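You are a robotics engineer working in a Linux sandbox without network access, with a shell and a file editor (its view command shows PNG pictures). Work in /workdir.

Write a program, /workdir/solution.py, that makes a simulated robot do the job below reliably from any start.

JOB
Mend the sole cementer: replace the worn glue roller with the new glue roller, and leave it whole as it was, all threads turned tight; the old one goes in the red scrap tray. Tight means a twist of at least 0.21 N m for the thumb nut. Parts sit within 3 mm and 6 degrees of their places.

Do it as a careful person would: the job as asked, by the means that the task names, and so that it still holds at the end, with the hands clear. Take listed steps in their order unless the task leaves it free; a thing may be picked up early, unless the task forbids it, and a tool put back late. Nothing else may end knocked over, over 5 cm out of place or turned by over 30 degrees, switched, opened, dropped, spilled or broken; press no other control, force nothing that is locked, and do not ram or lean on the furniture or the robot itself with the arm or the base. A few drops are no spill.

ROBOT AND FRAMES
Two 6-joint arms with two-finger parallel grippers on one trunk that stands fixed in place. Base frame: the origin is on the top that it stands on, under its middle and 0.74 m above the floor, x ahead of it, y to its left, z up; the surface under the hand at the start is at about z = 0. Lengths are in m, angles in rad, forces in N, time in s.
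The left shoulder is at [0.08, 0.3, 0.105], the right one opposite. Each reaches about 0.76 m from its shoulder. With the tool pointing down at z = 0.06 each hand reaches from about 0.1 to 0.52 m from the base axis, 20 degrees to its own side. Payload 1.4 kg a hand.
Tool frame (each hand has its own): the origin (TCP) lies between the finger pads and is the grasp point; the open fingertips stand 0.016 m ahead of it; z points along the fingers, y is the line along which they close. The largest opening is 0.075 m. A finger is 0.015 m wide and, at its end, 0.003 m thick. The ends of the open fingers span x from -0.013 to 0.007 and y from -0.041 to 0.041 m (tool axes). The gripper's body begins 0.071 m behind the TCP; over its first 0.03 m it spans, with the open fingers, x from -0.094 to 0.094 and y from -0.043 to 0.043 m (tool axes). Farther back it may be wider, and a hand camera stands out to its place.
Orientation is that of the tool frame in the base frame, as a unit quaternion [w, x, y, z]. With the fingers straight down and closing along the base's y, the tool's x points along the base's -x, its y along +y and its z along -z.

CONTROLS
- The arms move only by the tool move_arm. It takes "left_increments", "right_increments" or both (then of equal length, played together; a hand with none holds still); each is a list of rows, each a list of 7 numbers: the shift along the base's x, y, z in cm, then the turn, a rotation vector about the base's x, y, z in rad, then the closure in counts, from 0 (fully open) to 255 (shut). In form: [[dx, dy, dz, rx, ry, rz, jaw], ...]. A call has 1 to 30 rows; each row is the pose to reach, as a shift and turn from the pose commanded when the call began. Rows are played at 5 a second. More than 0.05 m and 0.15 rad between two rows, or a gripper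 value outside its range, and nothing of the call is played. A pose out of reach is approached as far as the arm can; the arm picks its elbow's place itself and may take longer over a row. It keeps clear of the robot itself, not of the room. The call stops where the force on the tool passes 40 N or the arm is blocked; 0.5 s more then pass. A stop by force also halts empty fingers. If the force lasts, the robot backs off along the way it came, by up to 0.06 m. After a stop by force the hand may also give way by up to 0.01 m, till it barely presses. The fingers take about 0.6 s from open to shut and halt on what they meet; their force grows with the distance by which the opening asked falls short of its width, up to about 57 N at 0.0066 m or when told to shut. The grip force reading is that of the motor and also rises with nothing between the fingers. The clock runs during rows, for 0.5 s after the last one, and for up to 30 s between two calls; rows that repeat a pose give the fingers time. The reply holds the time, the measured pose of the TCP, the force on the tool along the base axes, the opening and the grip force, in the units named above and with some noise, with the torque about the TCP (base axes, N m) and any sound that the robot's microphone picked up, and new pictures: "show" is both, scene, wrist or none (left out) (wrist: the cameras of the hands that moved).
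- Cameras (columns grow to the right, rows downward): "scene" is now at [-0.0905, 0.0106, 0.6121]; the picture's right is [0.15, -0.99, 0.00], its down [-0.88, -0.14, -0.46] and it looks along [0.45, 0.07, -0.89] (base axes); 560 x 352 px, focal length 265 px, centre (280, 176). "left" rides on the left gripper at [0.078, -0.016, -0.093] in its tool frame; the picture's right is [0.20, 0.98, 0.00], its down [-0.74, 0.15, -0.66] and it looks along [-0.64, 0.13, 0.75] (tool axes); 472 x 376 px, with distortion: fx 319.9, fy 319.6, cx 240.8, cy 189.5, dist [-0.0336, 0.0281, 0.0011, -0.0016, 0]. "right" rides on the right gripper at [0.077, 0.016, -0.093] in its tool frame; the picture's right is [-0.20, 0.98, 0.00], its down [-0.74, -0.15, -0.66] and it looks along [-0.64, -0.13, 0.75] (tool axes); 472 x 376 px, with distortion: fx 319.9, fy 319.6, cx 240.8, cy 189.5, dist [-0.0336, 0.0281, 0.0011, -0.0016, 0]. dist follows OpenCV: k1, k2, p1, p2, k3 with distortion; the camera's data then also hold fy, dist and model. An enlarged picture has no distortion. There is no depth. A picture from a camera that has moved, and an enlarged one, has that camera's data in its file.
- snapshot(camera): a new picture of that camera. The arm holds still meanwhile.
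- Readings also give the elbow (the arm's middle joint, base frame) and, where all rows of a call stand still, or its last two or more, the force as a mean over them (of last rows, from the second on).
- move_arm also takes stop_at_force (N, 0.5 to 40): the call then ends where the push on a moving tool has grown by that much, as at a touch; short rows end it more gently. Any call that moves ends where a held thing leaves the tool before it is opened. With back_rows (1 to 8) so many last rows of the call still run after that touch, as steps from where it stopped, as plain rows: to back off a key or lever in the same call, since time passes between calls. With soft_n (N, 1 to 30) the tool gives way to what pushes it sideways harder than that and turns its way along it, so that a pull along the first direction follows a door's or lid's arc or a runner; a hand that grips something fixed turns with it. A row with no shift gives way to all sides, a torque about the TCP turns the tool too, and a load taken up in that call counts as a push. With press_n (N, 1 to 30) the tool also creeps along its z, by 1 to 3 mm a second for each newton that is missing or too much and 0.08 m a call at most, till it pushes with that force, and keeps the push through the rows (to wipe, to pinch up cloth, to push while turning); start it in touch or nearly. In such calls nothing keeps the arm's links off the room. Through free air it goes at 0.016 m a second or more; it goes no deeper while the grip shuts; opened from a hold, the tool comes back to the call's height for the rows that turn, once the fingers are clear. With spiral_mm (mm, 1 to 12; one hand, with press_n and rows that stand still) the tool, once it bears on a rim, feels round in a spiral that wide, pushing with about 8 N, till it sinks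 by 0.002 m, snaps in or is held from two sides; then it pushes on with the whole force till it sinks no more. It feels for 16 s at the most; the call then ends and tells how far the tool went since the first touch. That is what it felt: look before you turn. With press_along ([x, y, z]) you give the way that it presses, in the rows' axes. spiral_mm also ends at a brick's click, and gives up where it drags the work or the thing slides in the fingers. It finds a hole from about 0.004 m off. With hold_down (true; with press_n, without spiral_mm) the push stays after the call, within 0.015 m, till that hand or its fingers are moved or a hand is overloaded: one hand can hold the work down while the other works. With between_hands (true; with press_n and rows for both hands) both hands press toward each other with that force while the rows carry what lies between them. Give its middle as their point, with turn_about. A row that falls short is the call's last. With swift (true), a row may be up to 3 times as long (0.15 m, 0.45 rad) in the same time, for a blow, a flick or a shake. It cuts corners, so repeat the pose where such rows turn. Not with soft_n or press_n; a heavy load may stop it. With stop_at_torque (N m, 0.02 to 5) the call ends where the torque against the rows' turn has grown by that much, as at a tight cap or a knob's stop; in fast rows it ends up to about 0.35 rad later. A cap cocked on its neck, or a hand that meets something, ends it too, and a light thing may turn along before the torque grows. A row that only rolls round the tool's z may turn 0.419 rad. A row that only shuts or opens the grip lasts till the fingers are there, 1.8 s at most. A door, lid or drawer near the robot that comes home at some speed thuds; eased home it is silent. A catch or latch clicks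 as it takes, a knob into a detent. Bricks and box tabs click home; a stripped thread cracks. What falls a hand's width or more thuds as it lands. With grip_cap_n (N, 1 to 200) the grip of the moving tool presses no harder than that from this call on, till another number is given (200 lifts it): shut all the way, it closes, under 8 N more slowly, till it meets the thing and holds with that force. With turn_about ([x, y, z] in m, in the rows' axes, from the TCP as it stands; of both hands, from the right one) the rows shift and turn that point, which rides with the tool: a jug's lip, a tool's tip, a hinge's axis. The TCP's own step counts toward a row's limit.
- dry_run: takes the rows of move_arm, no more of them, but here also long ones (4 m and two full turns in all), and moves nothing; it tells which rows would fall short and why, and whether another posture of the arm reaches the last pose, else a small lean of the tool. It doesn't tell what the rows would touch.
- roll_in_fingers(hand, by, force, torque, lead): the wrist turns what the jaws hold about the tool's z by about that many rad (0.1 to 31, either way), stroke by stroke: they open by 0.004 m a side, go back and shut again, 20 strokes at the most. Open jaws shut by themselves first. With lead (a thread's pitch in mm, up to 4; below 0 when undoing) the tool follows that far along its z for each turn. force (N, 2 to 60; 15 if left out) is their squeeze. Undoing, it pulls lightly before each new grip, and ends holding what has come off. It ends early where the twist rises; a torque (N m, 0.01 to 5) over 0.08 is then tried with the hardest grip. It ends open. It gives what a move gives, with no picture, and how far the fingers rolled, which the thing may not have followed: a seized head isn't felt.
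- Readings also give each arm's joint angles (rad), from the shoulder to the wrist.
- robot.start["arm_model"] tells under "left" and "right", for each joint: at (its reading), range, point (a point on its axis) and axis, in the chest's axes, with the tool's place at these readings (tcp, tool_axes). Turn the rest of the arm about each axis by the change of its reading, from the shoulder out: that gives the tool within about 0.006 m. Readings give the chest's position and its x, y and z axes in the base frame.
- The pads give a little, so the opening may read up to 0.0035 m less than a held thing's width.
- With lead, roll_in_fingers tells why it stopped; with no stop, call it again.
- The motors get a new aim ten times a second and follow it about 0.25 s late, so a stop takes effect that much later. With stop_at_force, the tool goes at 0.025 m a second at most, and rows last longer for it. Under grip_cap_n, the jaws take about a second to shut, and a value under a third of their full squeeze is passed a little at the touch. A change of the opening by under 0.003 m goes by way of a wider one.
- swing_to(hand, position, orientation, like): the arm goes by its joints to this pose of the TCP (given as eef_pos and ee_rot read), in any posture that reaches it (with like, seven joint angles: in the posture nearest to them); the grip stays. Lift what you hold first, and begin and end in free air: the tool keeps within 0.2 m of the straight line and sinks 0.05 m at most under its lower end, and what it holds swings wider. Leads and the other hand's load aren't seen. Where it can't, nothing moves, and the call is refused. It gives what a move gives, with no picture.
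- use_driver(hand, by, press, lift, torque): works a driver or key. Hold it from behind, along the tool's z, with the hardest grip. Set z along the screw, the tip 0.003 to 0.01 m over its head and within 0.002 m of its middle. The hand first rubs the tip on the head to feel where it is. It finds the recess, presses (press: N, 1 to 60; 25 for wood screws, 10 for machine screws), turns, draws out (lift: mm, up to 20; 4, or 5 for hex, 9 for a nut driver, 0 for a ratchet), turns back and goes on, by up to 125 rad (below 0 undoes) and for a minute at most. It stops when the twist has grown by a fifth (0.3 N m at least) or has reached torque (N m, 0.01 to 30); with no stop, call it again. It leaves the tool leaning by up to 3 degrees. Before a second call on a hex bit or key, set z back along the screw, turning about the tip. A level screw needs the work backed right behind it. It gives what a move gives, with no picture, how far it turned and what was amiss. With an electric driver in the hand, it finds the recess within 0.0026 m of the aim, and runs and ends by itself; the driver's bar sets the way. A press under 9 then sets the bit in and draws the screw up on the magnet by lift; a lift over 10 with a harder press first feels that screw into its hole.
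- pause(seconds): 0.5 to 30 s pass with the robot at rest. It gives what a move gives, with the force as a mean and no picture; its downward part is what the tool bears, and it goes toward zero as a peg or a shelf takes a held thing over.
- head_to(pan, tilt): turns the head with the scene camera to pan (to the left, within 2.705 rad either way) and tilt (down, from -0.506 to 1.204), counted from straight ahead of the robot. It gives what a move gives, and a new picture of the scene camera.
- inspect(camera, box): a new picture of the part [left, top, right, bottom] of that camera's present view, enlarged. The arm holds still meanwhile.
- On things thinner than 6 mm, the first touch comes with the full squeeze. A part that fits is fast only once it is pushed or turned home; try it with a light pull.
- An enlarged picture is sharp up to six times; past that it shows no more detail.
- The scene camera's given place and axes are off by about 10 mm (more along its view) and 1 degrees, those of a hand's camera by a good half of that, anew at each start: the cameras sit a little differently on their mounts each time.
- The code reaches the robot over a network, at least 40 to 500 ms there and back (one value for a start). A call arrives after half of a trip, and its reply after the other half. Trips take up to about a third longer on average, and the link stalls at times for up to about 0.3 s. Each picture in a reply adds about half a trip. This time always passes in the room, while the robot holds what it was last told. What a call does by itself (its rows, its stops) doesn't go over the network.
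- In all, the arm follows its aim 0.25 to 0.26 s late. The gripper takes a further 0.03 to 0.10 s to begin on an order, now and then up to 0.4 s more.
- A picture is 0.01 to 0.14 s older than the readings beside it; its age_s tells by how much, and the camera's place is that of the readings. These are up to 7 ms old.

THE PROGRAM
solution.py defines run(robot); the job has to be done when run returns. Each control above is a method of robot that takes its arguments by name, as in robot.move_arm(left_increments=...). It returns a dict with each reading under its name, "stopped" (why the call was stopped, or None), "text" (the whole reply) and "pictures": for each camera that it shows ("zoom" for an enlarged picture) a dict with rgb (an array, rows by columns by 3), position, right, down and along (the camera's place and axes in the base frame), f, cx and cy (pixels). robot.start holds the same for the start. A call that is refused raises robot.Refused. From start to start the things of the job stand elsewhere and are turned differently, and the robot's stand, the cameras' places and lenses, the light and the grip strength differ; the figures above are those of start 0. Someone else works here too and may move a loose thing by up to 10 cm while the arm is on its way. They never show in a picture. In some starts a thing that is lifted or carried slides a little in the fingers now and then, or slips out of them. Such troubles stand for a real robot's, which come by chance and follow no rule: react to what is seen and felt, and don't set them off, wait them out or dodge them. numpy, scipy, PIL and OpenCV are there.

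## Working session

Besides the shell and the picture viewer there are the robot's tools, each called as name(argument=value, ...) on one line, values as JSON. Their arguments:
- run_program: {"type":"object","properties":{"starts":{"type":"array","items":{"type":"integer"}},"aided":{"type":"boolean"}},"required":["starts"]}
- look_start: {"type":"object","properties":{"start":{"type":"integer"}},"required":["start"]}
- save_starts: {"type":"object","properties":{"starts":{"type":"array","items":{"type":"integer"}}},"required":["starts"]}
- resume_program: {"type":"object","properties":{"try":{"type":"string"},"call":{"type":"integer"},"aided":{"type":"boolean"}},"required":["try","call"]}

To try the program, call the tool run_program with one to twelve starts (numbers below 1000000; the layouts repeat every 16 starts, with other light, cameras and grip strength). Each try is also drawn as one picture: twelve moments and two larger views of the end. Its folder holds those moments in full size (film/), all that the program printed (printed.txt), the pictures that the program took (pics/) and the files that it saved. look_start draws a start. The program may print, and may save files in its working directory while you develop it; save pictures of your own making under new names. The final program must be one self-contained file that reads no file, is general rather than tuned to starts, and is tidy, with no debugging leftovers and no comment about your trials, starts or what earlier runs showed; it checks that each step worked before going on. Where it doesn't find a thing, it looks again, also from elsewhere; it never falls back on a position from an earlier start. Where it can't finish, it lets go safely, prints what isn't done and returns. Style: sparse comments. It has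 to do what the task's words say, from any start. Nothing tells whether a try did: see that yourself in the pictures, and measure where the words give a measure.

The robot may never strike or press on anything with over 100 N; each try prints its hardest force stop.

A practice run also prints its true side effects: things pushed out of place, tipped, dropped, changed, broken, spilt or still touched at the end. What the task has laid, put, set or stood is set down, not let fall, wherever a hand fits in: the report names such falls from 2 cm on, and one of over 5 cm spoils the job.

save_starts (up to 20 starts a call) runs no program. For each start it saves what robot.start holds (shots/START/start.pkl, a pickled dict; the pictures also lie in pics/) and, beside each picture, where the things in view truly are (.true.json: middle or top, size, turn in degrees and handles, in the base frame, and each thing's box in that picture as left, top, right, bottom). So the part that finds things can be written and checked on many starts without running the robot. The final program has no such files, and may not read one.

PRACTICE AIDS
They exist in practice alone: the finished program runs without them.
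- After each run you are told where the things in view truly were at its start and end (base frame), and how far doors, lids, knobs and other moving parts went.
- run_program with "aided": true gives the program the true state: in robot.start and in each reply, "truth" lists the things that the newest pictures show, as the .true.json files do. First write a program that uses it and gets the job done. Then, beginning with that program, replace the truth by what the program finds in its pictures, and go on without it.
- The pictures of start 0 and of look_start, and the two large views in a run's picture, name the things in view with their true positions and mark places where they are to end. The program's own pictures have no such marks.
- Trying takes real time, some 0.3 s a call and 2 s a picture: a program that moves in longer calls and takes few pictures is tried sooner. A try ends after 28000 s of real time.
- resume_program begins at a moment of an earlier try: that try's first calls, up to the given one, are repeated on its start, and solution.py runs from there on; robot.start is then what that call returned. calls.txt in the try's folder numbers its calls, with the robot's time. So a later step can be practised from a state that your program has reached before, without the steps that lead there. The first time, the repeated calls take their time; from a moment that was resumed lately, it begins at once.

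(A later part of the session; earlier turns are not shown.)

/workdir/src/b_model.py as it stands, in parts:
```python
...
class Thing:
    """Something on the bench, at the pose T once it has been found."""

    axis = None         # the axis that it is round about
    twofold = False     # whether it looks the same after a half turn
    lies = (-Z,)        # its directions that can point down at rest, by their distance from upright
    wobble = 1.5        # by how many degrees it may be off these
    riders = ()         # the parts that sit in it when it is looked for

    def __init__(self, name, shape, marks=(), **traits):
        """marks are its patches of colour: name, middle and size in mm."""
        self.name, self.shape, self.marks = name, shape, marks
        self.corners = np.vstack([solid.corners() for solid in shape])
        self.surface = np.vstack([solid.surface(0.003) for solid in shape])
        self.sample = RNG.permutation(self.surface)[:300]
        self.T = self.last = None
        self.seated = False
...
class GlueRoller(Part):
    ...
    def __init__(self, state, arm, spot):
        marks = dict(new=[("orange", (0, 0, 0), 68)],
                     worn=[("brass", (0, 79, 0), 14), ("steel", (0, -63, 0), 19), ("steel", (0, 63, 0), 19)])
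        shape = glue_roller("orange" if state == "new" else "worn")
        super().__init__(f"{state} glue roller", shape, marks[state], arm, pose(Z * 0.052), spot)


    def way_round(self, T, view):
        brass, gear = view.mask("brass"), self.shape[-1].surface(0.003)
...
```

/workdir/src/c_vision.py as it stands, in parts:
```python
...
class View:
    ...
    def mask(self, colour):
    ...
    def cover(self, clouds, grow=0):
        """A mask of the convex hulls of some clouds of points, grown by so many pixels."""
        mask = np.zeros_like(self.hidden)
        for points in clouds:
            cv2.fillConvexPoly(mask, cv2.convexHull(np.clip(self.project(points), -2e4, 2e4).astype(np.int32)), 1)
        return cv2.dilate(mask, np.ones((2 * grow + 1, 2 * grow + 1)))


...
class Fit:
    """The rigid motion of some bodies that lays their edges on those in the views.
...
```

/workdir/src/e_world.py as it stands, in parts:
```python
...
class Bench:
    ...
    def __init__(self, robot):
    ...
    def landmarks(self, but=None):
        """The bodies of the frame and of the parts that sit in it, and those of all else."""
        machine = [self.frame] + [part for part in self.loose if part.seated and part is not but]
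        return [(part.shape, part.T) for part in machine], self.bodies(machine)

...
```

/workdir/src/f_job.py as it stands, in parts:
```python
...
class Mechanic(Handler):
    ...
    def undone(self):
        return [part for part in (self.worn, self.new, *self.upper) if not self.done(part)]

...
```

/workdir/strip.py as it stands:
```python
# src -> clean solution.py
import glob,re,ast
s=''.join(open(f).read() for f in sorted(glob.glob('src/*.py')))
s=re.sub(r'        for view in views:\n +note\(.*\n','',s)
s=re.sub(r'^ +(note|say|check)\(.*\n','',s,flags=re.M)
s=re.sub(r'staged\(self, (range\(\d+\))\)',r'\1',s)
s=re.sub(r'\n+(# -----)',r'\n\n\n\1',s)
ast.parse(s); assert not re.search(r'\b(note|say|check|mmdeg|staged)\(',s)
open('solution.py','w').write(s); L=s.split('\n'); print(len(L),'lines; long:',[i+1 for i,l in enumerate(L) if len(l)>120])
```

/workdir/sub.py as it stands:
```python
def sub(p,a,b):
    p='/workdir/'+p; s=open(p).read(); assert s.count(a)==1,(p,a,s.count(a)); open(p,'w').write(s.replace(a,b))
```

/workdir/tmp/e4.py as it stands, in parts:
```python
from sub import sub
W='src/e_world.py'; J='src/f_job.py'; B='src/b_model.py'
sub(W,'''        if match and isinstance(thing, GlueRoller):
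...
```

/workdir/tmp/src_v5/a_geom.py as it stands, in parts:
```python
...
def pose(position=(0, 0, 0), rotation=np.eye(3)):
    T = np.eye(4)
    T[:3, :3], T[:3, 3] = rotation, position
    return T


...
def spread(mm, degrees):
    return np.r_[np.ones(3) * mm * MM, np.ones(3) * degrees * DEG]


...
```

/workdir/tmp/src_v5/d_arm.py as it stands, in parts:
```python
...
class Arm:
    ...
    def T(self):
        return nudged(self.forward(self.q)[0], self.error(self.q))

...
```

```bash
cd /workdir && cat src/e_world.py
```

```text
# ---------------------------------------------------------------- looking

# A patch of colour: how unlikely it is, where it lies, the point of the thing that it shows, and to within how many mm.
Patch = namedtuple("Patch", "oddness spot middle doubt")


class Bench:
    """What is known of the things on the bench, and the ways to look at them."""

    def __init__(self, robot):
        self.link = Link(robot)
        left, right = self.arms = [Arm(self.link, name) for name in ("left", "right")]
        self.worn, self.new = GlueRoller("worn", left, (172, 130)), GlueRoller("new", right, (-30, -235))
        self.nuts = [Nut(left, (170, -50)), Nut(right, (170, -145))]
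        self.upper = [Block(right, (172, -235)), Block(left, (172, 40)), PressureRoller(right, (0, -235)),
                      Plate(left, (100, -3)), *self.nuts]
        self.frame = Thing("sole cementer", FRAME, [("green", (37, 20, 12), 170)],
                           riders=[(part.shape, part.seat) for part in (self.worn, *self.upper)])
        self.cradle = Thing("cradle", CRADLE, [("orange", (0, 0, 30), 68)], riders=[(self.new.shape, pose(Z * 0.03))])
        self.tray = Thing("scrap tray", TRAY, [("red", (0, 0, 15), 155)], twofold=True)
        self.leaflet = Thing("leaflet", LEAFLET, [("green", (-84, -154, 0), 45)], lies=[turn(Y * 54 * DEG) @ -Z])
        self.stand = Thing("robot", STAND, T=np.eye(4))
        self.loose = [self.tray, self.worn, self.new, *self.upper]
        self.parts = [self.frame, self.cradle, self.leaflet, self.stand, *self.loose]
        self.head_mount = self.head_error = np.eye(4)
        self.wide = View(robot.start["pictures"]["scene"])

    def known(self, without=()):
        for arm in self.arms:
            if arm.load:
                arm.load.T = arm.T @ arm.load.held
        return [thing for thing in self.parts if thing.T is not None and thing not in without]

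    def missing(self):
        return [thing for thing in self.loose if thing.T is None]

    def bodies(self, without=()):
        return [(thing.shape, thing.T) for thing in self.known(without)]

    def home(self, part):
        return self.frame.T @ part.seat

    def misfit(self, part):
        """How far a part is from its seat, in the machine's axes."""
        return gap(part.aligned(inv(self.frame.T) @ part.T, part.seat), part.seat)

    def head_view(self, picture):
        view = View(picture)
        view.T = view.read @ self.head_error
        view.hidden = view.cover([cloud for arm in self.arms for cloud in arm.limbs()], round(0.005 * view.f))
        return view

    def face(self, point):
        way = point - self.wide.eye
        pan, tilt = np.arctan2(way[1], way[0]), min(np.arctan2(-way[2], norm(way[:2])), 1.2)
        self.head_error = self.head_mount
        self.wide = self.head_view(self.link.call("head_to", pan=float(pan), tilt=float(tilt))["pictures"]["scene"])
        if self.frame.T is not None:
            self.head_error = inv(self.wide.read) @ self.registered(self.wide, 5).T
        return self.wide

    def closeup(self, points, margin=1.1):
        if angle(points.mean(0) - self.wide.eye, self.wide.T[:3, 2]) > 24 * DEG:
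            self.face(points.mean(0))
        pixels, size = self.wide.project(points), self.wide.size
        half = size / 2 * np.clip((np.ptp(pixels, axis=0) * margin / size).max(), 1 / 6, 1)
        middle = np.clip((pixels.min(0) + pixels.max(0)) / 2, half, size - half)
        box = [int(round(edge)) for edge in (*(middle - half), *(middle + half))]
        return self.head_view(self.link.call("inspect", camera="scene", box=box)["pictures"]["zoom"])

    def hand_view(self, arm):
        view = View(self.link.call("snapshot", camera=arm.name)["pictures"][arm.name])
        view.T = arm.mount
        root = np.r_[FINGER[[0, 12]], [(-75, 2, -62), (6, 45, -62)]]
        pieces = FINGER[3:9], FINGER[[1, 3, 8, 10]], FINGER[[0, 1, 10, 11]], FINGER[[0, 11, 12]], root
        clouds = [points * MM for piece in pieces for points in fingers(arm.width, np.r_[piece, piece * [1, 0, 1]])]
        view.hidden = view.cover([*clouds, list(product((-0.1, 0), (-0.1, 0.1), [-0.064]))], 3)
        view.T = arm.T @ arm.mount
        return view

    def calibrate_mount(self, arm):
        """Tell from the fingers' silhouettes how the camera sits on the hand."""
        view = View(self.link.call("snapshot", camera=arm.name)["pictures"][arm.name])
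        view.T = stated = inv(arm.read_pose()) @ view.read
        shape = [Outline("black", points) for points in fingers(arm.width)]
        fit = Fit([view], [(shape, np.eye(4))], stated, spread([3.5, 3.5, 7], 0.4))
        arm.mount = inv(fit.motion) @ stated
        note("mount", arm.name, fit.match, fit.motion)
        return fit.match > 0.65

    def landmarks(self, but=None):
        """The bodies of the frame and of the parts that sit in it, and those of all else."""
        machine = [self.frame] + [part for part in self.loose if part.seated and part is not but]
        return [(part.shape, part.T) for part in machine], self.bodies(machine)

    def sight(self, arm):
        """Take a picture with the hand camera and correct the arm's pose by the machine in it."""
        view, T = self.hand_view(arm), arm.T
        bodies, others = self.landmarks()
        for width in (1.3, 2, 3):
            fit = Fit([view], bodies, pose(T[:3, 3]), width ** 2 * (arm.doubt() + np.diag(spread(1, 0.3) ** 2)), others)
            if fit.match > 0.48 and fit.size > 40:
                arm.learn(inv(fit.motion) @ T, fit.covariance)
                view.T = inv(fit.motion) @ view.T
                break
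        note("sight", f"{arm.name} n={fit.size:.0f} w={width} sd={np.sqrt(np.diag(fit.covariance))[:3].max()/MM:.1f}", fit.match, pose(-fit.step[:3], turn(-fit.step[3:])), view, bodies, others)
        return view

    def registered(self, view, mm, but=None):
        """A view from the head, set right by the machine in it."""
        bodies, others = self.landmarks(but)
        fit = Fit([view], bodies, self.frame.T, spread([mm, mm, 1.2], 0.2), others)
        if fit.match > 0.4:
            view.T = inv(fit.motion) @ view.T
        note("watch", mm, fit.match, pose(fit.step[:3], turn(fit.step[3:])))
        return view

    def watch(self, part):
        view = self.closeup(np.r_[apply(part.T, part.corners), apply(self.frame.T, self.frame.corners)], 1.05)
        return self.registered(view, 3, part)

    def measure(self, thing, views, doubt):
        """Fit a thing to the views; tell whether it was there."""
        others, fit = self.bodies([thing]), None
        holders = [arm for arm in self.arms if arm.load is thing]
        frame = pose(thing.T[:3, 3], self.frame.T[:3, :3])
        for width, enough in ((1, 0.72), (3, 0.45 if holders else 0), (7, 0)):
            again = Fit(views, [(thing.shape, thing.T)], frame, width * doubt, others)
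            if not fit or again.match > fit.match + 0.05:
                fit = again
            if fit.match >= enough:
                break
        found = fit.match > min(0.34 + 15 * norm(fit.step[:3]), 0.43) and fit.size >= 10
        for view in views:
            note("measure", f"{thing.name} n={fit.size:.0f}", fit.match, pose(fit.step[:3], turn(fit.step[3:])), view, [(thing.shape, fit.motion @ thing.T)], others)
        if found:
            thing.T = thing.aligned(fit.motion @ thing.T, thing.T)
            for arm in holders:
                thing.held = inv(arm.T) @ thing.T
        check(self, thing)
        return found or fit.size < 10

    def expect(self, thing, views, doubt):
        if not self.measure(thing, views, doubt):
            if all(arm.load is not thing for arm in self.arms):
                thing.lose()
            raise Trouble(f"the {thing.name} is not where it was")

    def settled(self, thing, T):
        """A pose set level on the low, flat ground under it, if it is nearly so."""
        down = min((S[:3, :3] @ lie for S in thing.spins(T) for lie in thing.lies), key=lambda down: down[2])
        level = thing.aligned(pose(T[:3, 3], swing(down, -Z) @ T[:3, :3]), T)
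        tilt = norm(apply(level, thing.corners) - apply(T, thing.corners)).max()
        floor = np.median(Relief(self.known([thing])).under(apply(level, thing.sample)))
        level = thing.resting(level, floor)
        return level if tilt < 0.005 and floor < 0.02 and -0.006 < level[2, 3] - T[2, 3] < 0.011 else T

    def confirm(self, thing):
        """Tell from the head whether a thing still lies where it was left."""
        thing.T = self.settled(thing, thing.T)
        view = self.closeup(apply(thing.T, thing.corners), 2)
        there = self.measure(thing, [view], spread([2.5, 2.5, 0.3], [0.5, 0.5, 3]))
        thing.T = thing.way_round(thing.T, view)
        return there

    def patches(self, view, thing):
        """Patches of a thing's colours that nothing known accounts for."""
        found = []
        for colour, middle, size in thing.marks:
            alike = [apply(T, solid.corners()) for shape, T in self.bodies([thing]) for solid in shape
                     if solid.colour == "paper" or norm(tint(COLOURS[solid.colour]) - tint(COLOURS[colour])) < 0.15]
            mask = view.mask(colour) & (1 - view.cover(alike, 3))
            _, _, stats, centres = cv2.connectedComponentsWithStats(cv2.morphologyEx(mask, cv2.MORPH_CLOSE, np.ones((5, 5))))
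            for area, spot in zip(stats[1:, 4], view.on_plane(centres, 0.03)[1:]):
                oddness = abs(np.log(area / (size * MM * view.f / norm(spot - view.eye)) ** 2))
                if oddness < 2.2 and abs(spot[0] - 0.25) < 0.4 and abs(spot[1]) < 0.65:
                    far = 0 if thing.last is None else norm(spot[:2] - thing.last[:2, 3]) / 0.2
                    found.append(Patch(oddness + far, spot, np.multiply(middle, MM), 2 + size * (1 + oddness) / 10))
        return found

    def guesses(self, view, thing, patch, down, ground):
        """Yield poses of a thing at rest that put its mark on a patch, with how well their edges fit."""
        ray, others = patch.spot - view.eye, self.bodies([thing])
        line = view.eye + np.outer((np.arange(0.19, 0, -0.003) - view.eye[2]) / ray[2], ray)
        points = np.r_[thing.corners, thing.sample] - patch.middle
        yaws = np.arange(-180, 180, 12) * DEG
        if thing.twofold:
            yaws = yaws[::2] / 2 + (0 if thing.last is None else yaw_of(thing.last))
        if thing.axis is not None and abs(thing.axis @ down) > 0.99:
            yaws = [0]
        for yaw in yaws:
            R = turn(Z * yaw) @ swing(down, -Z)
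            air = np.array([ground.headroom(line[:, None] + points @ R.T),
                            line[:, 2] + (points @ R[2]).min() - ground.under(line)])
            lands = (air[:, :-1] > 0.0015) & (air[:, 1:] <= 0.0015) & (air[:, 1:] > -0.005)
            for point in line[1:][lands.any(0)]:
                T = pose(point - R @ patch.middle, R)
                trace = Trace(view, thing.bodies(T), others)
                if len(trace.points) > 10:
                    tries = RNG.standard_normal((500, 6)) * spread([patch.doubt, patch.doubt, 0], [1, 1, 5])
                    reach = max(4, patch.doubt * MM / 4 * view.f / norm(point - view.eye))
                    scores = trace.scores(pose(point), tries, reach) / (trace.weight[:260].sum() + 7)
                    step = tries[scores.argmax()]
                    yield scores.max(), thing.aligned(pose(point + step[:3], turn(step[3:])) @ pose(-point) @ T, T)

    def rate(self, view, thing, T, doubt):
        """Fit a pose to a view and rate it by its edges, the colours between them and how much of it shows."""
        others = self.bodies([thing])
        doubt = spread([doubt, doubt, 4], [thing.wobble, thing.wobble, 5])
        fit = Fit([view], thing.bodies(T), pose(T[:3, 3]), doubt, others)
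        T = thing.way_round(thing.aligned(fit.motion @ T, T), view)
        pixels = view.project(apply(T, thing.sample))
        (near, _, own, _), (far, *_) = (cast(view, pixels, bodies) for bodies in (thing.bodies(T), others))
        seen = view.shows(pixels) & (near < far)
        off = norm((view.lookup(view.tint, pixels) + (0.13, 0, 0) - own) * (0.5, 1, 1))
        alike = (seen & (off < 0.13 + 0.35 * norm(own[:, 1:]))).sum() / (seen.sum() + 1)
        return fit.match * min(1, alike / 0.7) * min(1, seen.mean() / 0.5) ** 0.5 * thing.credit(T), T

    def find(self, view, thing, patch):
        """The pose of a thing that best explains a patch, with its rating."""
        ground, results = Relief(self.known([thing])), [(0, None)]
        for odds, down in thing.attitudes():
            if odds <= 0.9 and any(match > 0.62 for match, _ in results):
                break
            guesses = sorted(self.guesses(view, thing, patch, down, ground), key=lambda guess: -guess[0])
            ratings = [self.rate(view, thing, T, 4 + patch.doubt / 3) for _, T in guesses[:3]]
            results += [(odds * match, T) for match, T in ratings]
        match, T = max(results, key=lambda result: result[0])
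        note("find", f"{thing.name} odd={patch.oddness:.1f}", match, T, view, thing.bodies(T) if T is not None else None, self.bodies([thing]))
        return match, T

    def candidates(self, thing, view, enlarge=False):
        """Yield rated poses at which a view may show a thing."""
        places = []
        if thing.last is not None:
            if Relief(self.known([thing])).headroom(apply(thing.last, thing.surface)) < 0.01:
                places.append(self.settled(thing, thing.last))
            if isinstance(thing, Part) and norm((thing.last - self.home(thing))[:2, 3]) < 0.05:
                places.append(shifted(self.home(thing), Z * 0.004))
        for T in places:
            close = self.closeup(apply(T, thing.corners), 2) if enlarge else view
            match, T = self.rate(close, thing, T, 5)
            note("recall", thing.name, match, T, close, thing.bodies(T), self.bodies([thing]))
            yield match, T
        for patch in sorted(self.patches(view, thing), key=lambda patch: patch.oddness)[:4]:
            around = patch.spot + unit(CUBE) * norm(thing.corners - patch.middle).max()
            yield self.find(self.closeup(around, 1.5) if enlarge else view, thing, patch)

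    def survey(self, thing):
        """Yield what the head finds of a thing ahead and to either side."""
        for y in (0, 0.36, -0.36):
            middle = np.array([0.24, y, 0])
            view = self.face(middle)
            if isinstance(thing, Part):
                view = self.closeup(middle + CUBE * (0.22, 0.25, 0), 1)
            yield from self.candidates(thing, view, enlarge=thing is not self.leaflet)

    def choose(self, thing, candidates):
        """Take a thing to be at the best of some poses, asking less of it the longer the search lasts."""
        best, chosen = 0.42, None
        for count, (match, T) in enumerate(candidates):
            if match > best:
                best, chosen = match, T
            if best > max(0.64 - 0.01 * count, 0.5):
                break
        if chosen is not None:
            thing.T = self.settled(thing, chosen)
        return chosen is not None

    def locate_things(self):
        """Find the machine, make its foot the world's level, and find what stands round it."""
        if not self.choose(self.frame, self.survey(self.frame)):
            raise Trouble("the sole cementer is nowhere to be seen")
        T = self.frame.T
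        view = self.closeup(apply(T, self.frame.corners))
        fit = Fit([view], self.frame.bodies(T), T, spread(8, 1.5))
        T = fit.motion @ T
        self.frame.T = pose(view.on_plane(view.project(T[:3, 3]), 0)[0], turn(Z * yaw_of(T)))
        self.head_mount = self.head_error = inv(view.read) @ self.frame.T @ inv(T) @ view.T
        note("machine", "", fit.match, self.frame.T)
        for nut in self.nuts:
            heading = nut.arm.bearing(self.home(nut)[:3, 3]) + nut.arm.side * np.pi / 2
            nut.seat = spun(nut.seat, Z * (heading - yaw_of(T)))
        for part in (self.worn, *self.upper):
            part.T, part.seated = self.home(part), True
        for thing in (self.cradle, self.leaflet):
            self.choose(thing, self.survey(thing))
        if self.cradle.T is not None:
            self.new.T = shifted(self.cradle.T, Z * 0.03)
```

```bash
cd /workdir && sed -n 1,290p src/f_job.py
```

```text
# ---------------------------------------------------------------- handling

def hump(values):
    """The lowest profile over the values that only rises and then only falls."""
    return np.minimum(np.maximum.accumulate(values), np.maximum.accumulate(values[::-1])[::-1])


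class Handler(Bench):
    """Picks things up, carries them and sets them down."""

    def travel(self, arm, goal, opening=None, clearance=0.012):
        """Go to above a pose, over everything in between, leaning the hand where the height needs it."""
        relief = Relief(self.known([arm.load]), 0.012)
        points = hand_surface(round(max(arm.width, opening or 0) / MM), hollow=False)
        if arm.load:
            points = np.r_[points, apply(arm.load.held, arm.load.surface)]
        way = arm.sweep(goal)
        tips = np.zeros(len(way))
        for _ in range(14):
            path = [arm.tipped(T, tip) for T, tip in zip(way, tips)]
            least = [T[2, 3] + max(0, clearance - relief.headroom(apply(T, points))) for T in path]
            heights = hump(maximum_filter1d(least, 3))
            path = [shifted(T, Z * (z - T[2, 3])) for T, z in zip([*path, path[-1]], [*heights, least[-1]])]
            short = np.array([not arm.reaches(T) for T in path[:-1]])
            if not short.any():
                say("travel", arm.name, "top %.0f end %.0f tip %.0f %.0f %.0f" % (heights.max() / MM, least[-1] / MM, tips[0] / DEG, tips.max() / DEG, tips[-1] / DEG))
                return arm.move(path[0], *path[:-1], *path[-2:], opening=opening)
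            tips = hump(tips + short * 3 * DEG)
        raise Trouble(f"a place is out of the {arm.name} arm's reach")

    def rest(self, arm):
        goal = pose(arm.shoulder * [1, 1, 0] + (0.22, 0.03 * arm.side, 0.17), hand_down(0, 10 * DEG))
        if not arm.opening:
            arm.grip(min(arm.width + 0.016, arm.OPEN))
        if norm(gap(goal, arm.T)[:2]) > 0.03 or arm.T[2, 3] < 0.14:
            self.travel(arm, goal, clearance=0.045 if self.missing() else 0.012)

    def get_bearings(self, arm):
        """Look at the machine from three sides to learn how far the arm's readings are off."""
        middle, sure = self.frame.T[:3, 3], self.calibrate_mount(arm)
        for aside, degrees in ((0, -20), (0.03, 35), (-0.04, -50)):
            heading = arm.bearing(middle) + arm.side * degrees * DEG
            place = middle + turn(Z * arm.bearing(middle)) @ (-0.035, -arm.side * aside, 0.2)
            self.travel(arm, pose(place, hand_down(heading, 15 * DEG)), clearance=0.02 if arm.sightings else 0.045)
            sure = sure or self.calibrate_mount(arm)
            self.sight(arm)
        self.rest(arm)
        if len(arm.sightings) < 2:
            raise Trouble(f"the {arm.name} hand's camera does not find the machine")

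    def at_machine(self, part):
        """Whether a part is in, on or over the machine's upright frame."""
        return (abs(apply(inv(self.frame.T) @ part.T, part.surface)[:, :2]) < (0.034, 0.07)).all(1).any()

    def perched(self, part):
        return part.foot() > 0.016 or self.at_machine(part)

    def views(self, arm, part):
        return [self.sight(arm)] + ([self.watch(part)] if self.at_machine(part) else [])

    def scout(self, thing):
        """Yield what the head and then the hand cameras find of a thing."""
        hints = [] if thing.last is None else [(0.5, thing.last)]
        for hint in self.survey(thing):
            hints.append(hint)
            yield hint
        places = [T[:3, 3] for match, T in sorted(hints, key=lambda hint: -hint[0])[:3] if match > 0.3]
        ring = apply(self.frame.T, [(0.12, -0.05, 0), (0, -0.14, 0), (-0.08, 0, 0), (0, 0, 0), (0, 0.16, 0),
                                    (0.14, 0.1, 0), (0.12, 0.3, 0), (0.12, -0.2, 0), (0.05, -0.35, 0)])
        for place in places + sorted(ring, key=lambda place: norm(place - [*places, place][0])):
            arm = min(self.arms, key=lambda arm: norm(place - arm.shoulder))
            heading = arm.bearing(place)
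            goal = pose(place * [1, 1, 0] + turn(Z * heading) @ (-0.07, 0, 0.17), hand_down(heading, 0))
            if arm.reaches(arm.tipped(goal, 15 * DEG)):
                self.travel(arm, goal, arm.OPEN, clearance=0.04)
                view = self.sight(arm)
                self.rest(arm)
                yield from self.candidates(thing, view)

    def take_stock(self):
        """Make sure where every loose thing is."""
        for thing in sorted(self.loose, key=lambda thing: thing.T is not None):
            if not thing.seated and (thing.T is None or thing.tries or not self.confirm(thing)):
                thing.lose()
                if self.choose(thing, self.scout(thing)) and isinstance(thing, Part):
                    thing.judge(self.misfit(thing))
                    check(self, thing)

    def holds(self, part, grips):
        """Yield the part's poses, and the grips on them, that the open hand can come down to."""
        relief = Relief(self.known())
        for T, grip in product(part.spins(part.T), grips):
            tool = T @ grip.tool
            if tool[2, 2] < -0.55 and abs(tool[2, 1]) < 0.6:
                if relief.headroom(apply(tool, hand_surface(grip.opening))) > 0.001:
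                    yield T, grip

    def handy(self, part):
        """Whether a part lies so that its own arm can take it with the usual grip."""
        misfit = self.misfit(part)
        if norm(misfit[:2]) < 0.005 and norm(misfit[3:]) < 10 * DEG:
            part.T = part.aligned(part.T, self.home(part))
            return True
        for T, grip in self.holds(part, [part.usual]):
            if len(part.tries) < 3 and part.arm.serves(T[:3, 3]) and part.arm.reaches(T @ grip.tool):
                part.T = T
                return True
        return False

    @staticmethod
    def righting(part, T, tool, opening, leeway):
        """The rank and attitude of the most upright lie in which a part can be set down from a grip."""
        points = apply(tool, hand_corners(opening))
        ways = [*product(part.lies[:1], (0, 10, 20, 32)), *product(part.lies[1:], (0, 6, 12))]
        for rank, (down, short) in enumerate(ways):
            R = swing(T[:3, :3] @ down, -Z, short * DEG) @ T[:3, :3]
            if (points @ R[2]).min() + leeway > (part.corners @ R[2]).min() and abs(tool[:3, 1] @ R[2]) < 0.47:
                return rank, R
        return 99, T[:3, :3]

    def plan(self, part):
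        """The arm and grip with which to take a part that is to lie handy beside the machine."""
        if self.handy(part):
            return part.arm, part.usual
        options = []
        for spare, cost in ((18, 0), (32, 0.3), (10, 1.5)):
            for T, grip in self.holds(part, part.grips(spare)):
                rank, R = self.righting(part, T, grip.tool, grip.opening, -0.001)
                slant = max((T @ grip.tool)[2, 2], R[2] @ grip.tool[:3, 2])
                off_centre = norm(apply(grip.tool, np.multiply(part.pad, MM)) - part.centroid) / 0.1
                options.append((RNG.normal(rank + cost + slant + off_centre + (grip.width < 6), part.whim / 3), T, grip))
        for (_, T, grip), arm in product(sorted(options, key=lambda option: option[0])[:150], (part.arm, *self.arms)):
            if arm.serves(T[:3, 3]) and arm.reaches(T @ grip.tool) and arm.reaches(shifted(T @ grip.tool, Z * 0.03)):
                part.T = T
                say("plan", arm.name, "cost %.2f" % _, len(options), grip.width, grip.opening, (T @ grip.tool)[:3, 2] * 100)
                return arm, grip
        raise Trouble(f"the {part.name} lies where no hand can take it")

    def room(self, arm):
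        """A pose on free, flat ground near its spot for what an arm holds."""
        part, tool = arm.load, inv(arm.load.held)
        relief = Relief(self.known([part]), 0.008)
        crowd = Relief([other for other in self.known([part]) if other in self.loose], 0.016)
        _, R = self.righting(part, part.T, tool, part.gripped.opening, 0.005)
        if R[2, 2] > 0.8:
            R = turn(Z * (yaw_of(self.frame.T @ part.aligned(part.seat, np.eye(4))) - yaw_of(R))) @ R
        else:   # with its top towards its arm, it can be righted next
            R = turn(Z * (RNG.normal(125 * DEG * part.arm.side, part.whim) - np.arctan2(R[1, 2], R[0, 2]))) @ R
        steps = 0.1 * np.sinh(np.linspace(-2, 2, 41))
        options = sorted(product(np.arange(-180, 180, 30) * DEG, steps, steps),
                         key=lambda option: 0.1 * abs(option[0]) + np.hypot(*option[1:]))
        for choosy, (yaw, x, y) in product((True, False), options):
            place, spin = apply(self.frame.T, (*part.spot + (x, y), 0)), turn(Z * yaw)
            footprint = apply(pose(place, spin @ R), np.r_[part.corners, part.sample])
            ground = relief.under(footprint)
            if crowd.under(footprint).any() or ground.max() > min(ground.min() + 0.003, 0.02):
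                continue
            T = part.resting(pose(place, spin @ R), np.median(ground))
            points = apply(T @ tool, hand_surface(part.gripped.opening))
            grasps = [(arm, T @ tool), (part.arm, pose(T[:3, 3], spin @ self.home(part)[:3, :3]) @ part.usual.tool)]
            if 0.08 < place[0] < 0.45 and (relief.under(points) <= np.maximum(points[:, 2], ground.max())).all():
                if all(who.serves(place) and who.reaches(grasp) for who, grasp in grasps[:1 + choosy]):
                    say("room", choosy, yaw / DEG, x / MM, y / MM)
                    return T
        raise Trouble(f"there is no room for the {part.name}")

    def reach_for(self, arm, part, grip):
        """Bring the open fingers round a part, looking at it on the way."""
        looks = [(0.03, spread([8, 8, 2], [2, 2, 8])), (0.012, spread([3, 3, 1.5], [2, 2, 3]))]
        for clearance, doubt in looks[1:] if part.seated else looks:
            self.travel(arm, part.T @ grip.tool, grip.opening * MM, clearance)
            if part.seated:
                self.sight(arm)
            else:
                self.expect(part, self.views(arm, part), doubt)
        goal = part.T @ grip.tool
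        arm.move(shifted(goal, Z * min(0.02, arm.T[2, 3] - goal[2, 3])), goal, pace=0.015)
        view = self.sight(arm)
        if not part.seated:
            self.expect(part, [view], spread([2, 2, 1], 1.5))
        arm.settle(part.T @ grip.tool, [np.multiply(part.pad, MM)])

    @staticmethod
    def seize(arm, part, grip):
        arm.grip(0)
        say("seized", part.name, arm.width, arm.reading("gripper_force"))
        if not 0.85 * grip.width - 1 < arm.width / MM < grip.width + 4:
            raise Trouble(f"the fingers miss the {part.name}")
        part.held, part.gripped, part.tries = inv(arm.T) @ part.T, grip, []

    def take(self, arm, part, grip):
        self.reach_for(arm, part, grip)
        if isinstance(part, Nut) and part.seated:
            self.unscrew(part)
        else:
            self.seize(arm, part, grip)
        arm.load, arm.load_width, part.seated = part, arm.width, False
        self.lift(arm)
        self.expect(part, self.views(arm, part), spread(2, 3))

    def lift(self, arm):
        """Raise the load until it is clear of what stood round it."""
        part, start = arm.load, arm.T
        height = 0.011 - Relief(self.known([part]), 0.006).headroom(apply(part.T, part.surface))
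        for rise in np.linspace(0, height, int(np.ceil(max(height, 0) / 0.02)) + 1)[1:]:
            goal = shifted(start, Z * rise)
            arm.move(goal, pace=0.008, touch=True)
            say("lift", mmdeg(gap(arm.T, goal)), arm.reading("contact_force"), arm.width)
            if goal[2, 3] - arm.T[2, 3] > 0.012 and arm.reaches(goal):
                self.wiggle(arm, goal, 0.004)
                if goal[2, 3] - arm.T[2, 3] > 0.012:
                    self.let_go(arm)
                    raise Trouble(f"the {part.name} is stuck")

    @staticmethod
    def wiggle(arm, goal, radius):
        angles = np.arange(1, 19) * np.pi / 3
        path = [nudged(goal, np.r_[np.cos(a), np.sin(a), 0, 0, 0, 3 * np.sin(1.5 * a)] * radius * a / angles[-1])
                for a in angles]
        arm.move(*path, goal, touch=True)

    def set_down(self, arm, T):
        part = arm.load
        self.travel(arm, T @ inv(part.held))
        seen = self.measure(part, [self.sight(arm)], spread(1, 2))
        self.lower(arm, T @ inv(part.held) if seen else arm.T)

    def lower(self, arm, goal):
        """Sink until the ground bears the load, and let go."""
        arm.move(shifted(goal, Z * 0.008), pace=0.015)
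        arm.settle(shifted(goal, Z * 0.006), within=1.5 * MM, tries=2)
        for sink in np.arange(0.003, 0.09, 0.003):
            arm.move(shifted(goal, -Z * sink), pace=0.004, touch=True)
            say("down", sink, mmdeg(gap(arm.T, goal)), arm.reading("contact_force"))
            if arm.T[2, 3] - goal[2, 3] + sink > 0.003:
                break
        self.let_go(arm)

    def let_go(self, arm):
        part = arm.load
        arm.move(arm.T, touch=True)
        part.T, arm.load = arm.T @ part.held, None
        arm.grip(part.gripped.opening * MM)
        self.travel(arm, arm.T)
        self.expect(part, self.views(arm, part), spread([3, 3, 2], 3))
        part.judge(self.misfit(part))

    def park(self, part):
        arm, grip = self.plan(part)
        self.take(arm, part, grip)
        self.set_down(arm, self.room(arm))

    def stand_back(self):
        for arm in self.arms:
            if arm.load:
                self.measure(arm.load, self.views(arm, arm.load), spread(2, 2))
                self.lift(arm)
                self.set_down(arm, self.room(arm))
            self.rest(arm)


# ---------------------------------------------------------------- the job

class Mechanic(Handler):
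    """Takes the machine apart and puts it together again."""

    def line_up(self, arm):
        """Carry the load over its seat and see how it sits in the fingers."""
        part = arm.load
        self.travel(arm, self.home(part) @ inv(part.held))
        self.expect(part, self.views(arm, part), part.creep * spread(1, 1.3))
        part.held = part.aligned(part.held, inv(part.usual.tool))
        slide = gap(inv(part.held), part.usual.tool)
        say("slide", mmdeg(slide))
        if norm(slide[:3] * (1, 0.6, 1)) > 0.009 or norm(slide[3:]) > 8 * DEG:
            raise Trouble(f"the {part.name} sits askew in the fingers")
        goal = self.home(part) @ inv(part.held)
        above = shifted(goal, Z * (arm.T[2, 3] - goal[2, 3] - 0.004))
        if arm.reaches(above):
            arm.settle(above, apply(part.held, part.corners), 2 * MM)

    def hover(self, arm, gate, scatter):
        """Hold the load just above a narrow place on the way to its seat; give the tool's pose for the seat."""
        part = arm.load
        arm.move(shifted(self.home(part) @ inv(part.held), Z * (gate + 0.007)), pace=0.01, touch=True)
        self.expect(part, self.views(arm, part), part.creep * spread(0.4, 0.4))
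        seat = shifted(self.home(part) @ inv(part.held), np.r_[RNG.normal(0, scatter, 2), 0])
        arm.move(shifted(seat, Z * (gate + 0.003)), pace=0.004)
        arm.settle(shifted(seat, Z * (gate + 0.0025)), apply(part.held, part.corners))
```

```bash
cd /workdir && sed -n 290,530p src/f_job.py; cat devfoot.py
```

```text
        arm.settle(shifted(seat, Z * (gate + 0.0025)), apply(part.held, part.corners))
        say("hover", mmdeg(gap(arm.T @ part.held, self.home(part))))
        return seat

    @staticmethod
    def lag(arm, goal):
        """How far the highest corner of the load has stayed above its place."""
        corners = apply(arm.load.held, arm.load.corners)
        return (apply(arm.T, corners) - apply(goal, corners))[:, 2].max()

    def push(self, arm, goal, allowed):
        arm.move(goal, pace=0.004, touch=True)
        say("push %.1f" % (self.lag(arm, goal) / MM), mmdeg(gap(arm.T @ arm.load.held, self.home(arm.load))), arm.reading("contact_force"))
        if self.lag(arm, goal) > allowed:
            self.wiggle(arm, shifted(goal, Z * (self.lag(arm, goal) - 0.004)), 0.004)
            arm.move(goal, pace=0.004, touch=True)
            say("wiggled %.1f" % (self.lag(arm, goal) / MM), mmdeg(gap(arm.T @ arm.load.held, self.home(arm.load))), arm.reading("contact_force"))
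        return self.lag(arm, goal) <= allowed

    def insert(self, arm):
        part = arm.load
        self.line_up(arm)
        for gate, end in zip(part.gates, [*np.add(part.gates[1:], 0.007), -0.003]):
            for attempt in range(8):
                seat = self.hover(arm, gate, 0.15 * attempt * MM)
                heights = np.linspace(gate - 0.008, end, int((gate - end) / 0.018) + 2)
                if all(self.push(arm, shifted(seat, Z * z), 0.0055) for z in heights) or self.lag(arm, seat) < 0.004:
                    break
            else:
                raise Trouble(f"the {part.name} does not go into its place")
        self.let_go(arm)
        if not part.seated:
            raise Trouble(f"the {part.name} does not sit right")

    def on_stud(self, nut, heading, rise=0.0):
        """The tool's pose round a nut on its stud; heading counts from the middle of the wrist's range."""
        return spun(shifted(self.home(nut), Z * (nut.slack + rise)), Z * heading) @ nut.wrench

    def heading(self, nut):
        return yaw_of(nut.arm.T @ inv(self.on_stud(nut, 0)))

    def scope(self, nut):
        """How far the hand can swing about the stud to either side."""
        for limit in np.array([88, 75, 60]) * DEG:
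            if all(nut.arm.reaches(self.on_stud(nut, side * limit, nut.THREAD - nut.slack + 0.006)) for side in SIDES):
                return limit
        return 45 * DEG

    def stroke(self, nut, end, rise=0.0, step=0.125, **options):
        headings = np.linspace(self.heading(nut), end, int(abs(end - self.heading(nut)) / step) + 2)[1:]
        nut.T = shifted(self.home(nut), Z * nut.slack)
        return nut.arm.follow([self.on_stud(nut, heading, rise) for heading in headings], **options)

    def regrip(self, nut, heading, look):
        """Open the fingers, swing back and grip the nut anew."""
        if not nut.arm.opening:
            nut.arm.grip(0.042)
        nut.wrench = nut.usual.tool
        self.stroke(nut, heading, step=0.25, swift=True)
        if look:
            self.sight(nut.arm)
            check(self, nut)
            self.stroke(nut, heading)
        self.seize(nut.arm, nut, nut.usual)

    def comes_off(self, nut):
        """Pull lightly at a gripped nut."""
        arm, heading = nut.arm, self.heading(nut)
        self.stroke(nut, heading, 0.011, touch=True)
        say("pull %.1f" % (((arm.T @ nut.held)[2, 3] - nut.T[2, 3]) / MM), arm.width, arm.reading("contact_force"))
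        if (arm.T @ nut.held)[2, 3] - self.home(nut)[2, 3] - nut.slack > 0.005:
            return True
        self.stroke(nut, heading, touch=True)
        return False

    def unscrew(self, nut):
        nut.tight, nut.wrench = False, nut.usual.tool
        scope = self.scope(nut)
        for count in range(int(12 * np.pi / scope)):
            self.regrip(nut, -scope, count % 4 == 0)
            self.stroke(nut, scope, 0.002, touch=True)
            nut.slack = min(nut.slack + 0.95 * nut.PITCH * scope / np.pi, nut.THREAD)
            if nut.slack > nut.THREAD - nut.PITCH and self.comes_off(nut):
                say("strokes", count + 1, scope / DEG)
                nut.held = nut.aligned(nut.held, inv(nut.usual.tool))
                return
        raise Trouble("the thumb nut does not come off")

    def start_thread(self, nut):
        """Press the held nut on its stud and turn it until it withstands a light pull."""
        arm = nut.arm
        for attempt in range(5):
            self.line_up(arm)
            seat = self.hover(arm, nut.gates[0], 0.35 * attempt * MM)
            nut.slack, nut.wrench = nut.THREAD, inv(nut.held)
            self.push(arm, shifted(seat, Z * (nut.slack - 0.002)), 0.0035)
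            self.stroke(nut, -self.scope(nut), -0.003, touch=True)
            say("turned", mmdeg(gap(arm.T @ nut.held, self.home(nut))), arm.reading("ft_torque") * 100)
            if not self.comes_off(nut):
                arm.load, nut.seated = None, True
                return
        if nut.last is not None:    # once out of sight, it may have turned over unnoticed
            nut.held = nut.held @ pose(Z * 0.005, turn(X * np.pi))
        raise Trouble("the thumb nut does not take the thread")

    def screw_down(self, nut):
        nut.wrench = nut.usual.tool
        arm, scope = nut.arm, self.scope(nut)
        for count in range(int(10 * np.pi / scope)):
            nut.slack = max(nut.slack - 0.95 * nut.PITCH * scope / np.pi, 0)
            self.regrip(nut, scope, count % 4 == 0)
            if self.stroke(nut, -scope, -0.001, touch=True, stop_at_torque=0.12)["stopped"]:
                nut.tight = self.tighten(nut, -scope - 4 * DEG)
                if nut.tight:
                    break
        say("strokes", count + 1, scope / DEG)
        arm.grip(0.042)
        self.stroke(nut, 0, step=0.25, swift=True)
        self.travel(arm, arm.T)
        self.expect(nut, self.views(arm, nut), spread([1, 1, 3], 1))
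        nut.judge(self.misfit(nut))
        if not nut.tight:
            raise Trouble("the thumb nut does not come tight")

    def tighten(self, nut, end):
        """Turn on in small steps until the twist, less the joints' friction, is well over what is asked."""
        twists = [0]
        for heading in np.arange(self.heading(nut), end, -4 * DEG)[1:]:
            self.stroke(nut, heading, -0.001, touch=True)
            twists.append(nut.arm.reading("ft_torque")[2])
            say("twist %.0f" % (heading / DEG), twists[-1], "j6 %.1f" % (nut.arm.lead[5] / DEG), nut.arm.width)
            if min(twists[-2:]) > 0.42:
                return True
        return False

    def fit(self, part):
        if part.seated:
            self.reach_for(part.arm, part, part.usual)
        else:
            self.take(part.arm, part, part.usual)
        if not isinstance(part, Nut):
            return self.insert(part.arm)
        if not part.seated:
            self.start_thread(part)
        self.screw_down(part)

    def in_tray(self, arm):
        """The pose in the middle of the tray for what an arm holds."""
        part = arm.load
        poses = [part.resting(spun(self.tray.T, Z * flip), self.tray.T[2, 3] + 0.004) for flip in (0, np.pi)]
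        return min(poses, key=lambda T: abs(arm.joints_for(T @ inv(part.held), arm.zero)[5]))

    def scrap(self, part):
        arm = part.arm
        self.take(arm, part, part.usual)
        for _ in range(3):
            T = self.in_tray(arm)
            self.travel(arm, shifted(T @ inv(part.held), Z * 0.05))
            self.expect(self.tray, [self.sight(arm)], spread([10, 10, 2], [0.5, 0.5, 5]))
            if norm(gap(T, self.in_tray(arm))[:2]) < 0.012:
                break
        self.set_down(arm, self.in_tray(arm))

    def done(self, part):
        if part is not self.worn:
            return part.seated and (part not in self.nuts or part.tight)
        if part.T is None or self.tray.T is None:
            return False
        return (abs(apply(inv(self.tray.T) @ part.T, part.corners)) < (0.062, 0.117, 0.06)).all()

    def undone(self):
        return [part for part in (self.worn, self.new, *self.upper) if not self.done(part)]

    def next_step(self):
        """What to do next, and with which part, going by how things lie."""
        part = self.undone()[0]
        astray = [other for other in self.undone() if other.T is not None and not other.seated
                  and (other is not part and self.perched(other) or not self.handy(other))]
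        urgent = [other for other in astray if not self.at_machine(other) and len(other.tries) < 2]
        if not urgent:
            if self.missing():
                raise Trouble(f"the {self.missing()[0].name} is nowhere to be seen")
            if part is not self.worn or self.at_machine(part):
                for other in reversed(self.upper):
                    if other.seat[2, 3] > part.seat[2, 3] and self.at_machine(other) and other.T[2, 3] > 0.075:
                        return self.park, other
        if astray:
            return self.park, max(urgent or astray, key=lambda other: other.foot() - 0.02 * len(other.tries))
        return (self.scrap if part is self.worn else self.fit), part

    def step(self):
        """Take stock and do one thing; tell whether there was anything left to do."""
        self.stand_back()
        for arm in self.arms:
            if len(arm.sightings) < 2:
                self.get_bearings(arm)
        self.take_stock()
        if not self.undone():
            return False
        action, part = self.next_step()
        say("-----", action.__name__, part.name)
        part.tries.append(part.T)
        part.handled += 1
        action(part)
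        return True

    def mend(self):
        self.locate_things()
        setbacks = Counter()
        for _ in staged(self, range(50)):
            try:
                if not self.step():
                    return
            except Trouble as trouble:
                say("TROUBLE", trouble)
                setbacks[str(trouble)] += 1
                if setbacks[str(trouble)] > 4:
                    raise
        raise Trouble("too much went wrong")

    def give_up(self):
        """Set down whatever is held, right where it is, and take the hands away."""
        for arm in self.arms:
            with suppress(Trouble):
                if arm.load:
                    drop = Relief(self.known([arm.load])).headroom(apply(arm.load.T, arm.load.surface))
                    self.lower(arm, shifted(arm.T, -Z * drop))
            with suppress(Trouble):
                self.rest(arm)


def run(robot):
    mechanic = Mechanic(robot)
    try:
        mechanic.mend()
        print("The glue roller is replaced, both thumb nuts are tight and the worn roller lies in the scrap tray.")
    except Trouble as trouble:
        mechanic.give_up()
        print(f"Not finished: {trouble}. Not in place or not tight:", ", ".join(part.name for part in mechanic.undone()))

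# ---- dev
import pickle, re, time, traceback, copy
np.set_printoptions(precision=1, suppress=True, linewidth=200)
LOG = []; NOTES = []; LINES = []; TRUTH = {}
def say(*a):
    LINES.append(f"[{len(LOG)}] " + " ".join(str(x) for x in a))
def mmdeg(s): return np.r_[s[:3] / MM, s[3:] / DEG]
def note(kind, name, match, T=None, view=None, bodies=None, others=()):
    say(f"#{len(NOTES)}" if view is not None and bodies else "", kind, name, "%.2f" % match, mmdeg(gap(T, np.eye(4))) if T is not None else "")
    if view is not None and bodies:
        pack = lambda bs: [([(type(s).__name__, s.__dict__) for s in sh], T) for sh, T in bs]
        NOTES.append(dict(kind=kind, name=name, match=match, call=view.call, cam=view.cam, T=view.T.copy(), hidden=cv2.imencode('.png', view.hidden)[1], bodies=pack(bodies), others=pack(others)))
_vi = View.__init__
def _vinit(self, p):
    _vi(self, p); self.call, self.cam = p.get('call'), p.get('cam')
View.__init__ = _vinit
def truth(name):
    return [(np.round(np.array(t['centre']) * 1e3).astype(int).tolist(), t['yaw'], t['tilt']) for t in TRUTH.get('last', []) if t['name'] == name and 'centre' in t]
STATES = {}
def check(b, part):
    T = pose([.175, .07, 0]) @ inv(b.frame.T) @ part.T; c = apply(T, (part.corners.min(0) + part.corners.max(0)) / 2)
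    ts = [t for t in TRUTH.get('last', []) if t['name'] == part.name and 'centre' in t]
    mine = f"at {c / MM} rot {rotvec(T[:3, :3]) / DEG}"
    if not ts: return say('   check', part.name, mine)
    t = min(ts, key=lambda t: norm(t['centre'] - c))
    say('   check', part.name, mine, 'err', (c - t['centre']) / MM, 'true yaw/tilt', t['yaw'], t['tilt'])
AK = 'q aim bias play travel opening sightings mount states inverse weights load_width'.split()
PK = 'T last held seated slack tight wrench seat tries handled'.split()
def staged(b, rounds):
    first = 0; TRUTH['b'] = b
    if globals().get('RESUME'):
        s = RESUME['state']; first = s['k']
        for a, d in zip(b.arms, s['arms']): a.__dict__.update(d); a.load = b.parts[d['load']] if d['load'] is not None else None
        for p, d in zip(b.parts, s['parts']): p.__dict__.update(d); p.gripped = d['gripped'] and Grip(*d['gripped'])
        b.__dict__.update(s['bench'])
    for k in list(rounds)[first:]:
        STATES[k] = copy.deepcopy(dict(k=k, call=len(LOG), readings={x: y for x, y in b.link.readings.items() if x != 'pictures'},
            bench={x: y for x, y in b.__dict__.items() if isinstance(y, np.ndarray)},
            arms=[{**{x: getattr(a, x) for x in AK if hasattr(a, x)}, 'load': b.parts.index(a.load) if a.load else None} for a in b.arms],
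            parts=[{**{x: getattr(p, x) for x in PK if hasattr(p, x)}, 'gripped': getattr(p, 'gripped', None) and tuple(p.gripped)} for p in b.parts]))
        if k > globals().get('LAST', 99): raise KeyboardInterrupt
        say(f"===== round {k} t={b.link.readings['time']}")
        yield k
if globals().get('RESUME'): Mechanic.locate_things = lambda s: None
class Spy:
    def __init__(s, r):
        s.r = r; s.start = r.start; s.Refused = r.Refused
        if globals().get('RESUME'): s.start = {**RESUME['state']['readings'], **r.start, **s.snapshot(camera='scene')}
    def __getattr__(s, name):
        def f(**k):
            if name == 'move_arm' and globals().get('inject') and not TRUTH.get('busy'):
                TRUTH['busy'] = True; r = inject(s, k); TRUTH['busy'] = False
                if r: return r
            r = getattr(s.r, name)(**k)
            for c, p in r.get('pictures', {}).items(): p['call'], p['cam'] = len(LOG), c
            q = dict(r); q['pictures'] = {c: {**p, 'rgb': cv2.imencode('.jpg', np.ascontiguousarray(p['rgb'][..., ::-1]), [1, 97, cv2.IMWRITE_JPEG_SAMPLING_FACTOR, cv2.IMWRITE_JPEG_SAMPLING_FACTOR_444])[1]} for c, p in r.get('pictures', {}).items()}
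            LOG.append((name, k, q))
            if name not in ('snapshot', 'inspect'): TRUTH['last'] = []
            if r.get('truth') and r.get('pictures'): TRUTH['last'] = TRUTH.get('last', []) + [t for t in r['truth'] if t not in TRUTH.get('last', [])]
            ex = [l for l in r['text'].split('\n') if not re.match(r'(left_|right_|chest|time|head|left joints allow|right joints allow|taken|[\d.]+ times|.*mean over)', l)]
            if ex or r['stopped']: say('   >>', name, r['stopped'], ex)
            return r
        return f
_run = globals().get('trial') or run
def run(robot):
    t0 = time.time(); c0 = time.process_time()
    spy = Spy(robot)
    try: _run(spy)
    except KeyboardInterrupt: pass
    except Exception: say(traceback.format_exc()); print('CRASH')
    finally:
        say('real %.0f cpu %.0f' % (time.time() - t0, time.process_time() - c0))
        open('log.txt', 'w').write('\n'.join(LINES) + '\n')
        pickle.dump(dict(start={k: v for k, v in spy.start.items()}, log=LOG, notes=NOTES, states=STATES), open('log.pkl', 'wb'))
```

```bash
cd /workdir && cat > /tmp/e.py <<'EOF'
from sub import sub
sub('src/b_model.py', '''        super().__init__(f"{state} glue roller", shape, marks[state], arm, pose(Z * 0.052), spot)


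''', '''        super().__init__(f"{state} glue roller", shape, marks[state], arm, pose(Z * 0.052), spot)

''')
sub('src/b_model.py', '''    wobble = 1.5        # by how many degrees it may be off these
''', '''    wobble = 1.5        # by how many degrees it may be off these
    heave = 4           # by how many mm it may seem to be off the ground
''')
sub('src/e_world.py', "[(\"red\", (0, 0, 15), 155)], twofold=True)", "[(\"red\", (0, 0, 15), 155)], twofold=True, heave=1.5)")
sub('src/e_world.py', "spread([doubt, doubt, 4], [thing.wobble", "spread([doubt, doubt, thing.heave], [thing.wobble")
sub('src/e_world.py', '''        bodies, others = self.landmarks()
        for width in (1.3, 2, 3):
            fit = Fit([view], bodies, pose(T[:3, 3]), width ** 2 * (arm.doubt() + np.diag(spread(1, 0.3) ** 2)), others)
''', '''        bodies, others = self.landmarks()
        doubt = arm.doubt() + np.diag(spread(1, 0.3) ** 2)
        for width in (1.3, 2, 3):
            fit = Fit([view], bodies, pose(T[:3, 3]), width ** 2 * doubt, others)
''')
sub('src/e_world.py', '''            mask = view.mask(colour) & (1 - view.cover(alike, 3))
            _, _, stats, centres = cv2.connectedComponentsWithStats(cv2.morphologyEx(mask, cv2.MORPH_CLOSE, np.ones((5, 5))))
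''', '''            mask = cv2.morphologyEx(view.mask(colour) & (1 - view.cover(alike, 3)), cv2.MORPH_CLOSE, np.ones((5, 5)))
            _, _, stats, centres = cv2.connectedComponentsWithStats(mask)
''')
sub('src/f_job.py', '''        print(f"Not finished: {trouble}. Not in place or not tight:", ", ".join(part.name for part in mechanic.undone()))
''', '''        left_over = ", ".join(part.name for part in mechanic.undone())
        print(f"Not finished: {trouble}. Not in place or not tight: {left_over}.")
''')
EOF
python3 /tmp/e.py && python3 strip.py && ./build.sh && export OMP_NUM_THREADS=1 && (time python3 fake.py 1003 > tmp/f1.txt 2>&1 & python3 fake.py 1011 > tmp/f2.txt 2>&1; wait); tail -n 30 tmp/f1.txt; tail -n 8 tmp/f2.txt
```

```text
1735 lines; long: [1354]
   measure thumb nut n=30 0.74 [-0. -0. -0.  0. -0.  0.]
   measure thumb nut n=30 0.74 [-0. -0. -0.  0. -0.  0.]
hover [-0.  -0.1 13.9 -0.  -0.   0. ]
push 2.6 [-0.2 -0.4  8.1 -0.  -0.   0. ] [ 0.5  0.1 -0.2]
turned [ -0.3   0.1   7.6   0.5   0.2 -88. ] [0. 0. 0.]
pull 0.1 0.02930054285449539 [ 0.5  0.1 -0.2]
seized thumb nut 0.029289108090916803 0.0
seized thumb nut 0.029305707673738447 0.0
seized thumb nut 0.029300046066999368 0.0
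seized thumb nut 0.02926419576979834 0.0
seized thumb nut 0.029287479528628146 0.0
seized thumb nut 0.029343291122157406 0.0
seized thumb nut 0.029185909300587634 0.0
seized thumb nut 0.029359568192922788 0.0
seized thumb nut 0.02926190584735725 0.0
seized thumb nut 0.029282577975531555 0.0
seized thumb nut 0.029304222349826683 0.0
seized thumb nut 0.02927723796499084 0.0
twist -64 0.3795347204222326 j6 0.4 0.02927723796499084
twist -68 0.4810961800584312 j6 0.3 0.02927723796499084
twist -72 0.5810512331111145 j6 0.3 0.02927723796499084
strokes 12 88.0
travel right top 171 end 171 tip 0 0 0
   measure thumb nut n=47 0.85 [-0.1 -0.2  0.1  0.1 -0.  -0. ]
   measure thumb nut n=47 0.85 [-0.1 -0.2  0.1  0.1 -0.  -0. ]
travel right top 171 end 170 tip 0 0 0
   measure scrap tray n=59 0.87 [ 0.   0.   0.  -0.  -0.1 -0. ]
   measure worn glue roller n=75 0.77 [-0.  0.  0. -0. -0.  0.]
The glue roller is replaced, both thumb nuts are tight and the worn roller lies in the scrap tray.
calls 727 time 176.38045525550842
travel right top 171 end 171 tip 0 0 0
   measure thumb nut n=46 0.85 [-0.1 -0.2  0.1  0.1 -0.  -0. ]
   measure thumb nut n=46 0.85 [-0.1 -0.2  0.1  0.1 -0.  -0. ]
travel right top 171 end 170 tip 0 0 0
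   measure scrap tray n=44 0.84 [ 0.  -0.   0.  -0.  -0.1  0. ]
   measure worn glue roller n=64 0.78 [ 0.  0.  0. -0. -0.  0.]
The glue roller is replaced, both thumb nuts are tight and the worn roller lies in the scrap tray.
calls 740 time 182.32029461860657
real	2m56.808s
user	2m46.017s
sys	0m4.633s
```

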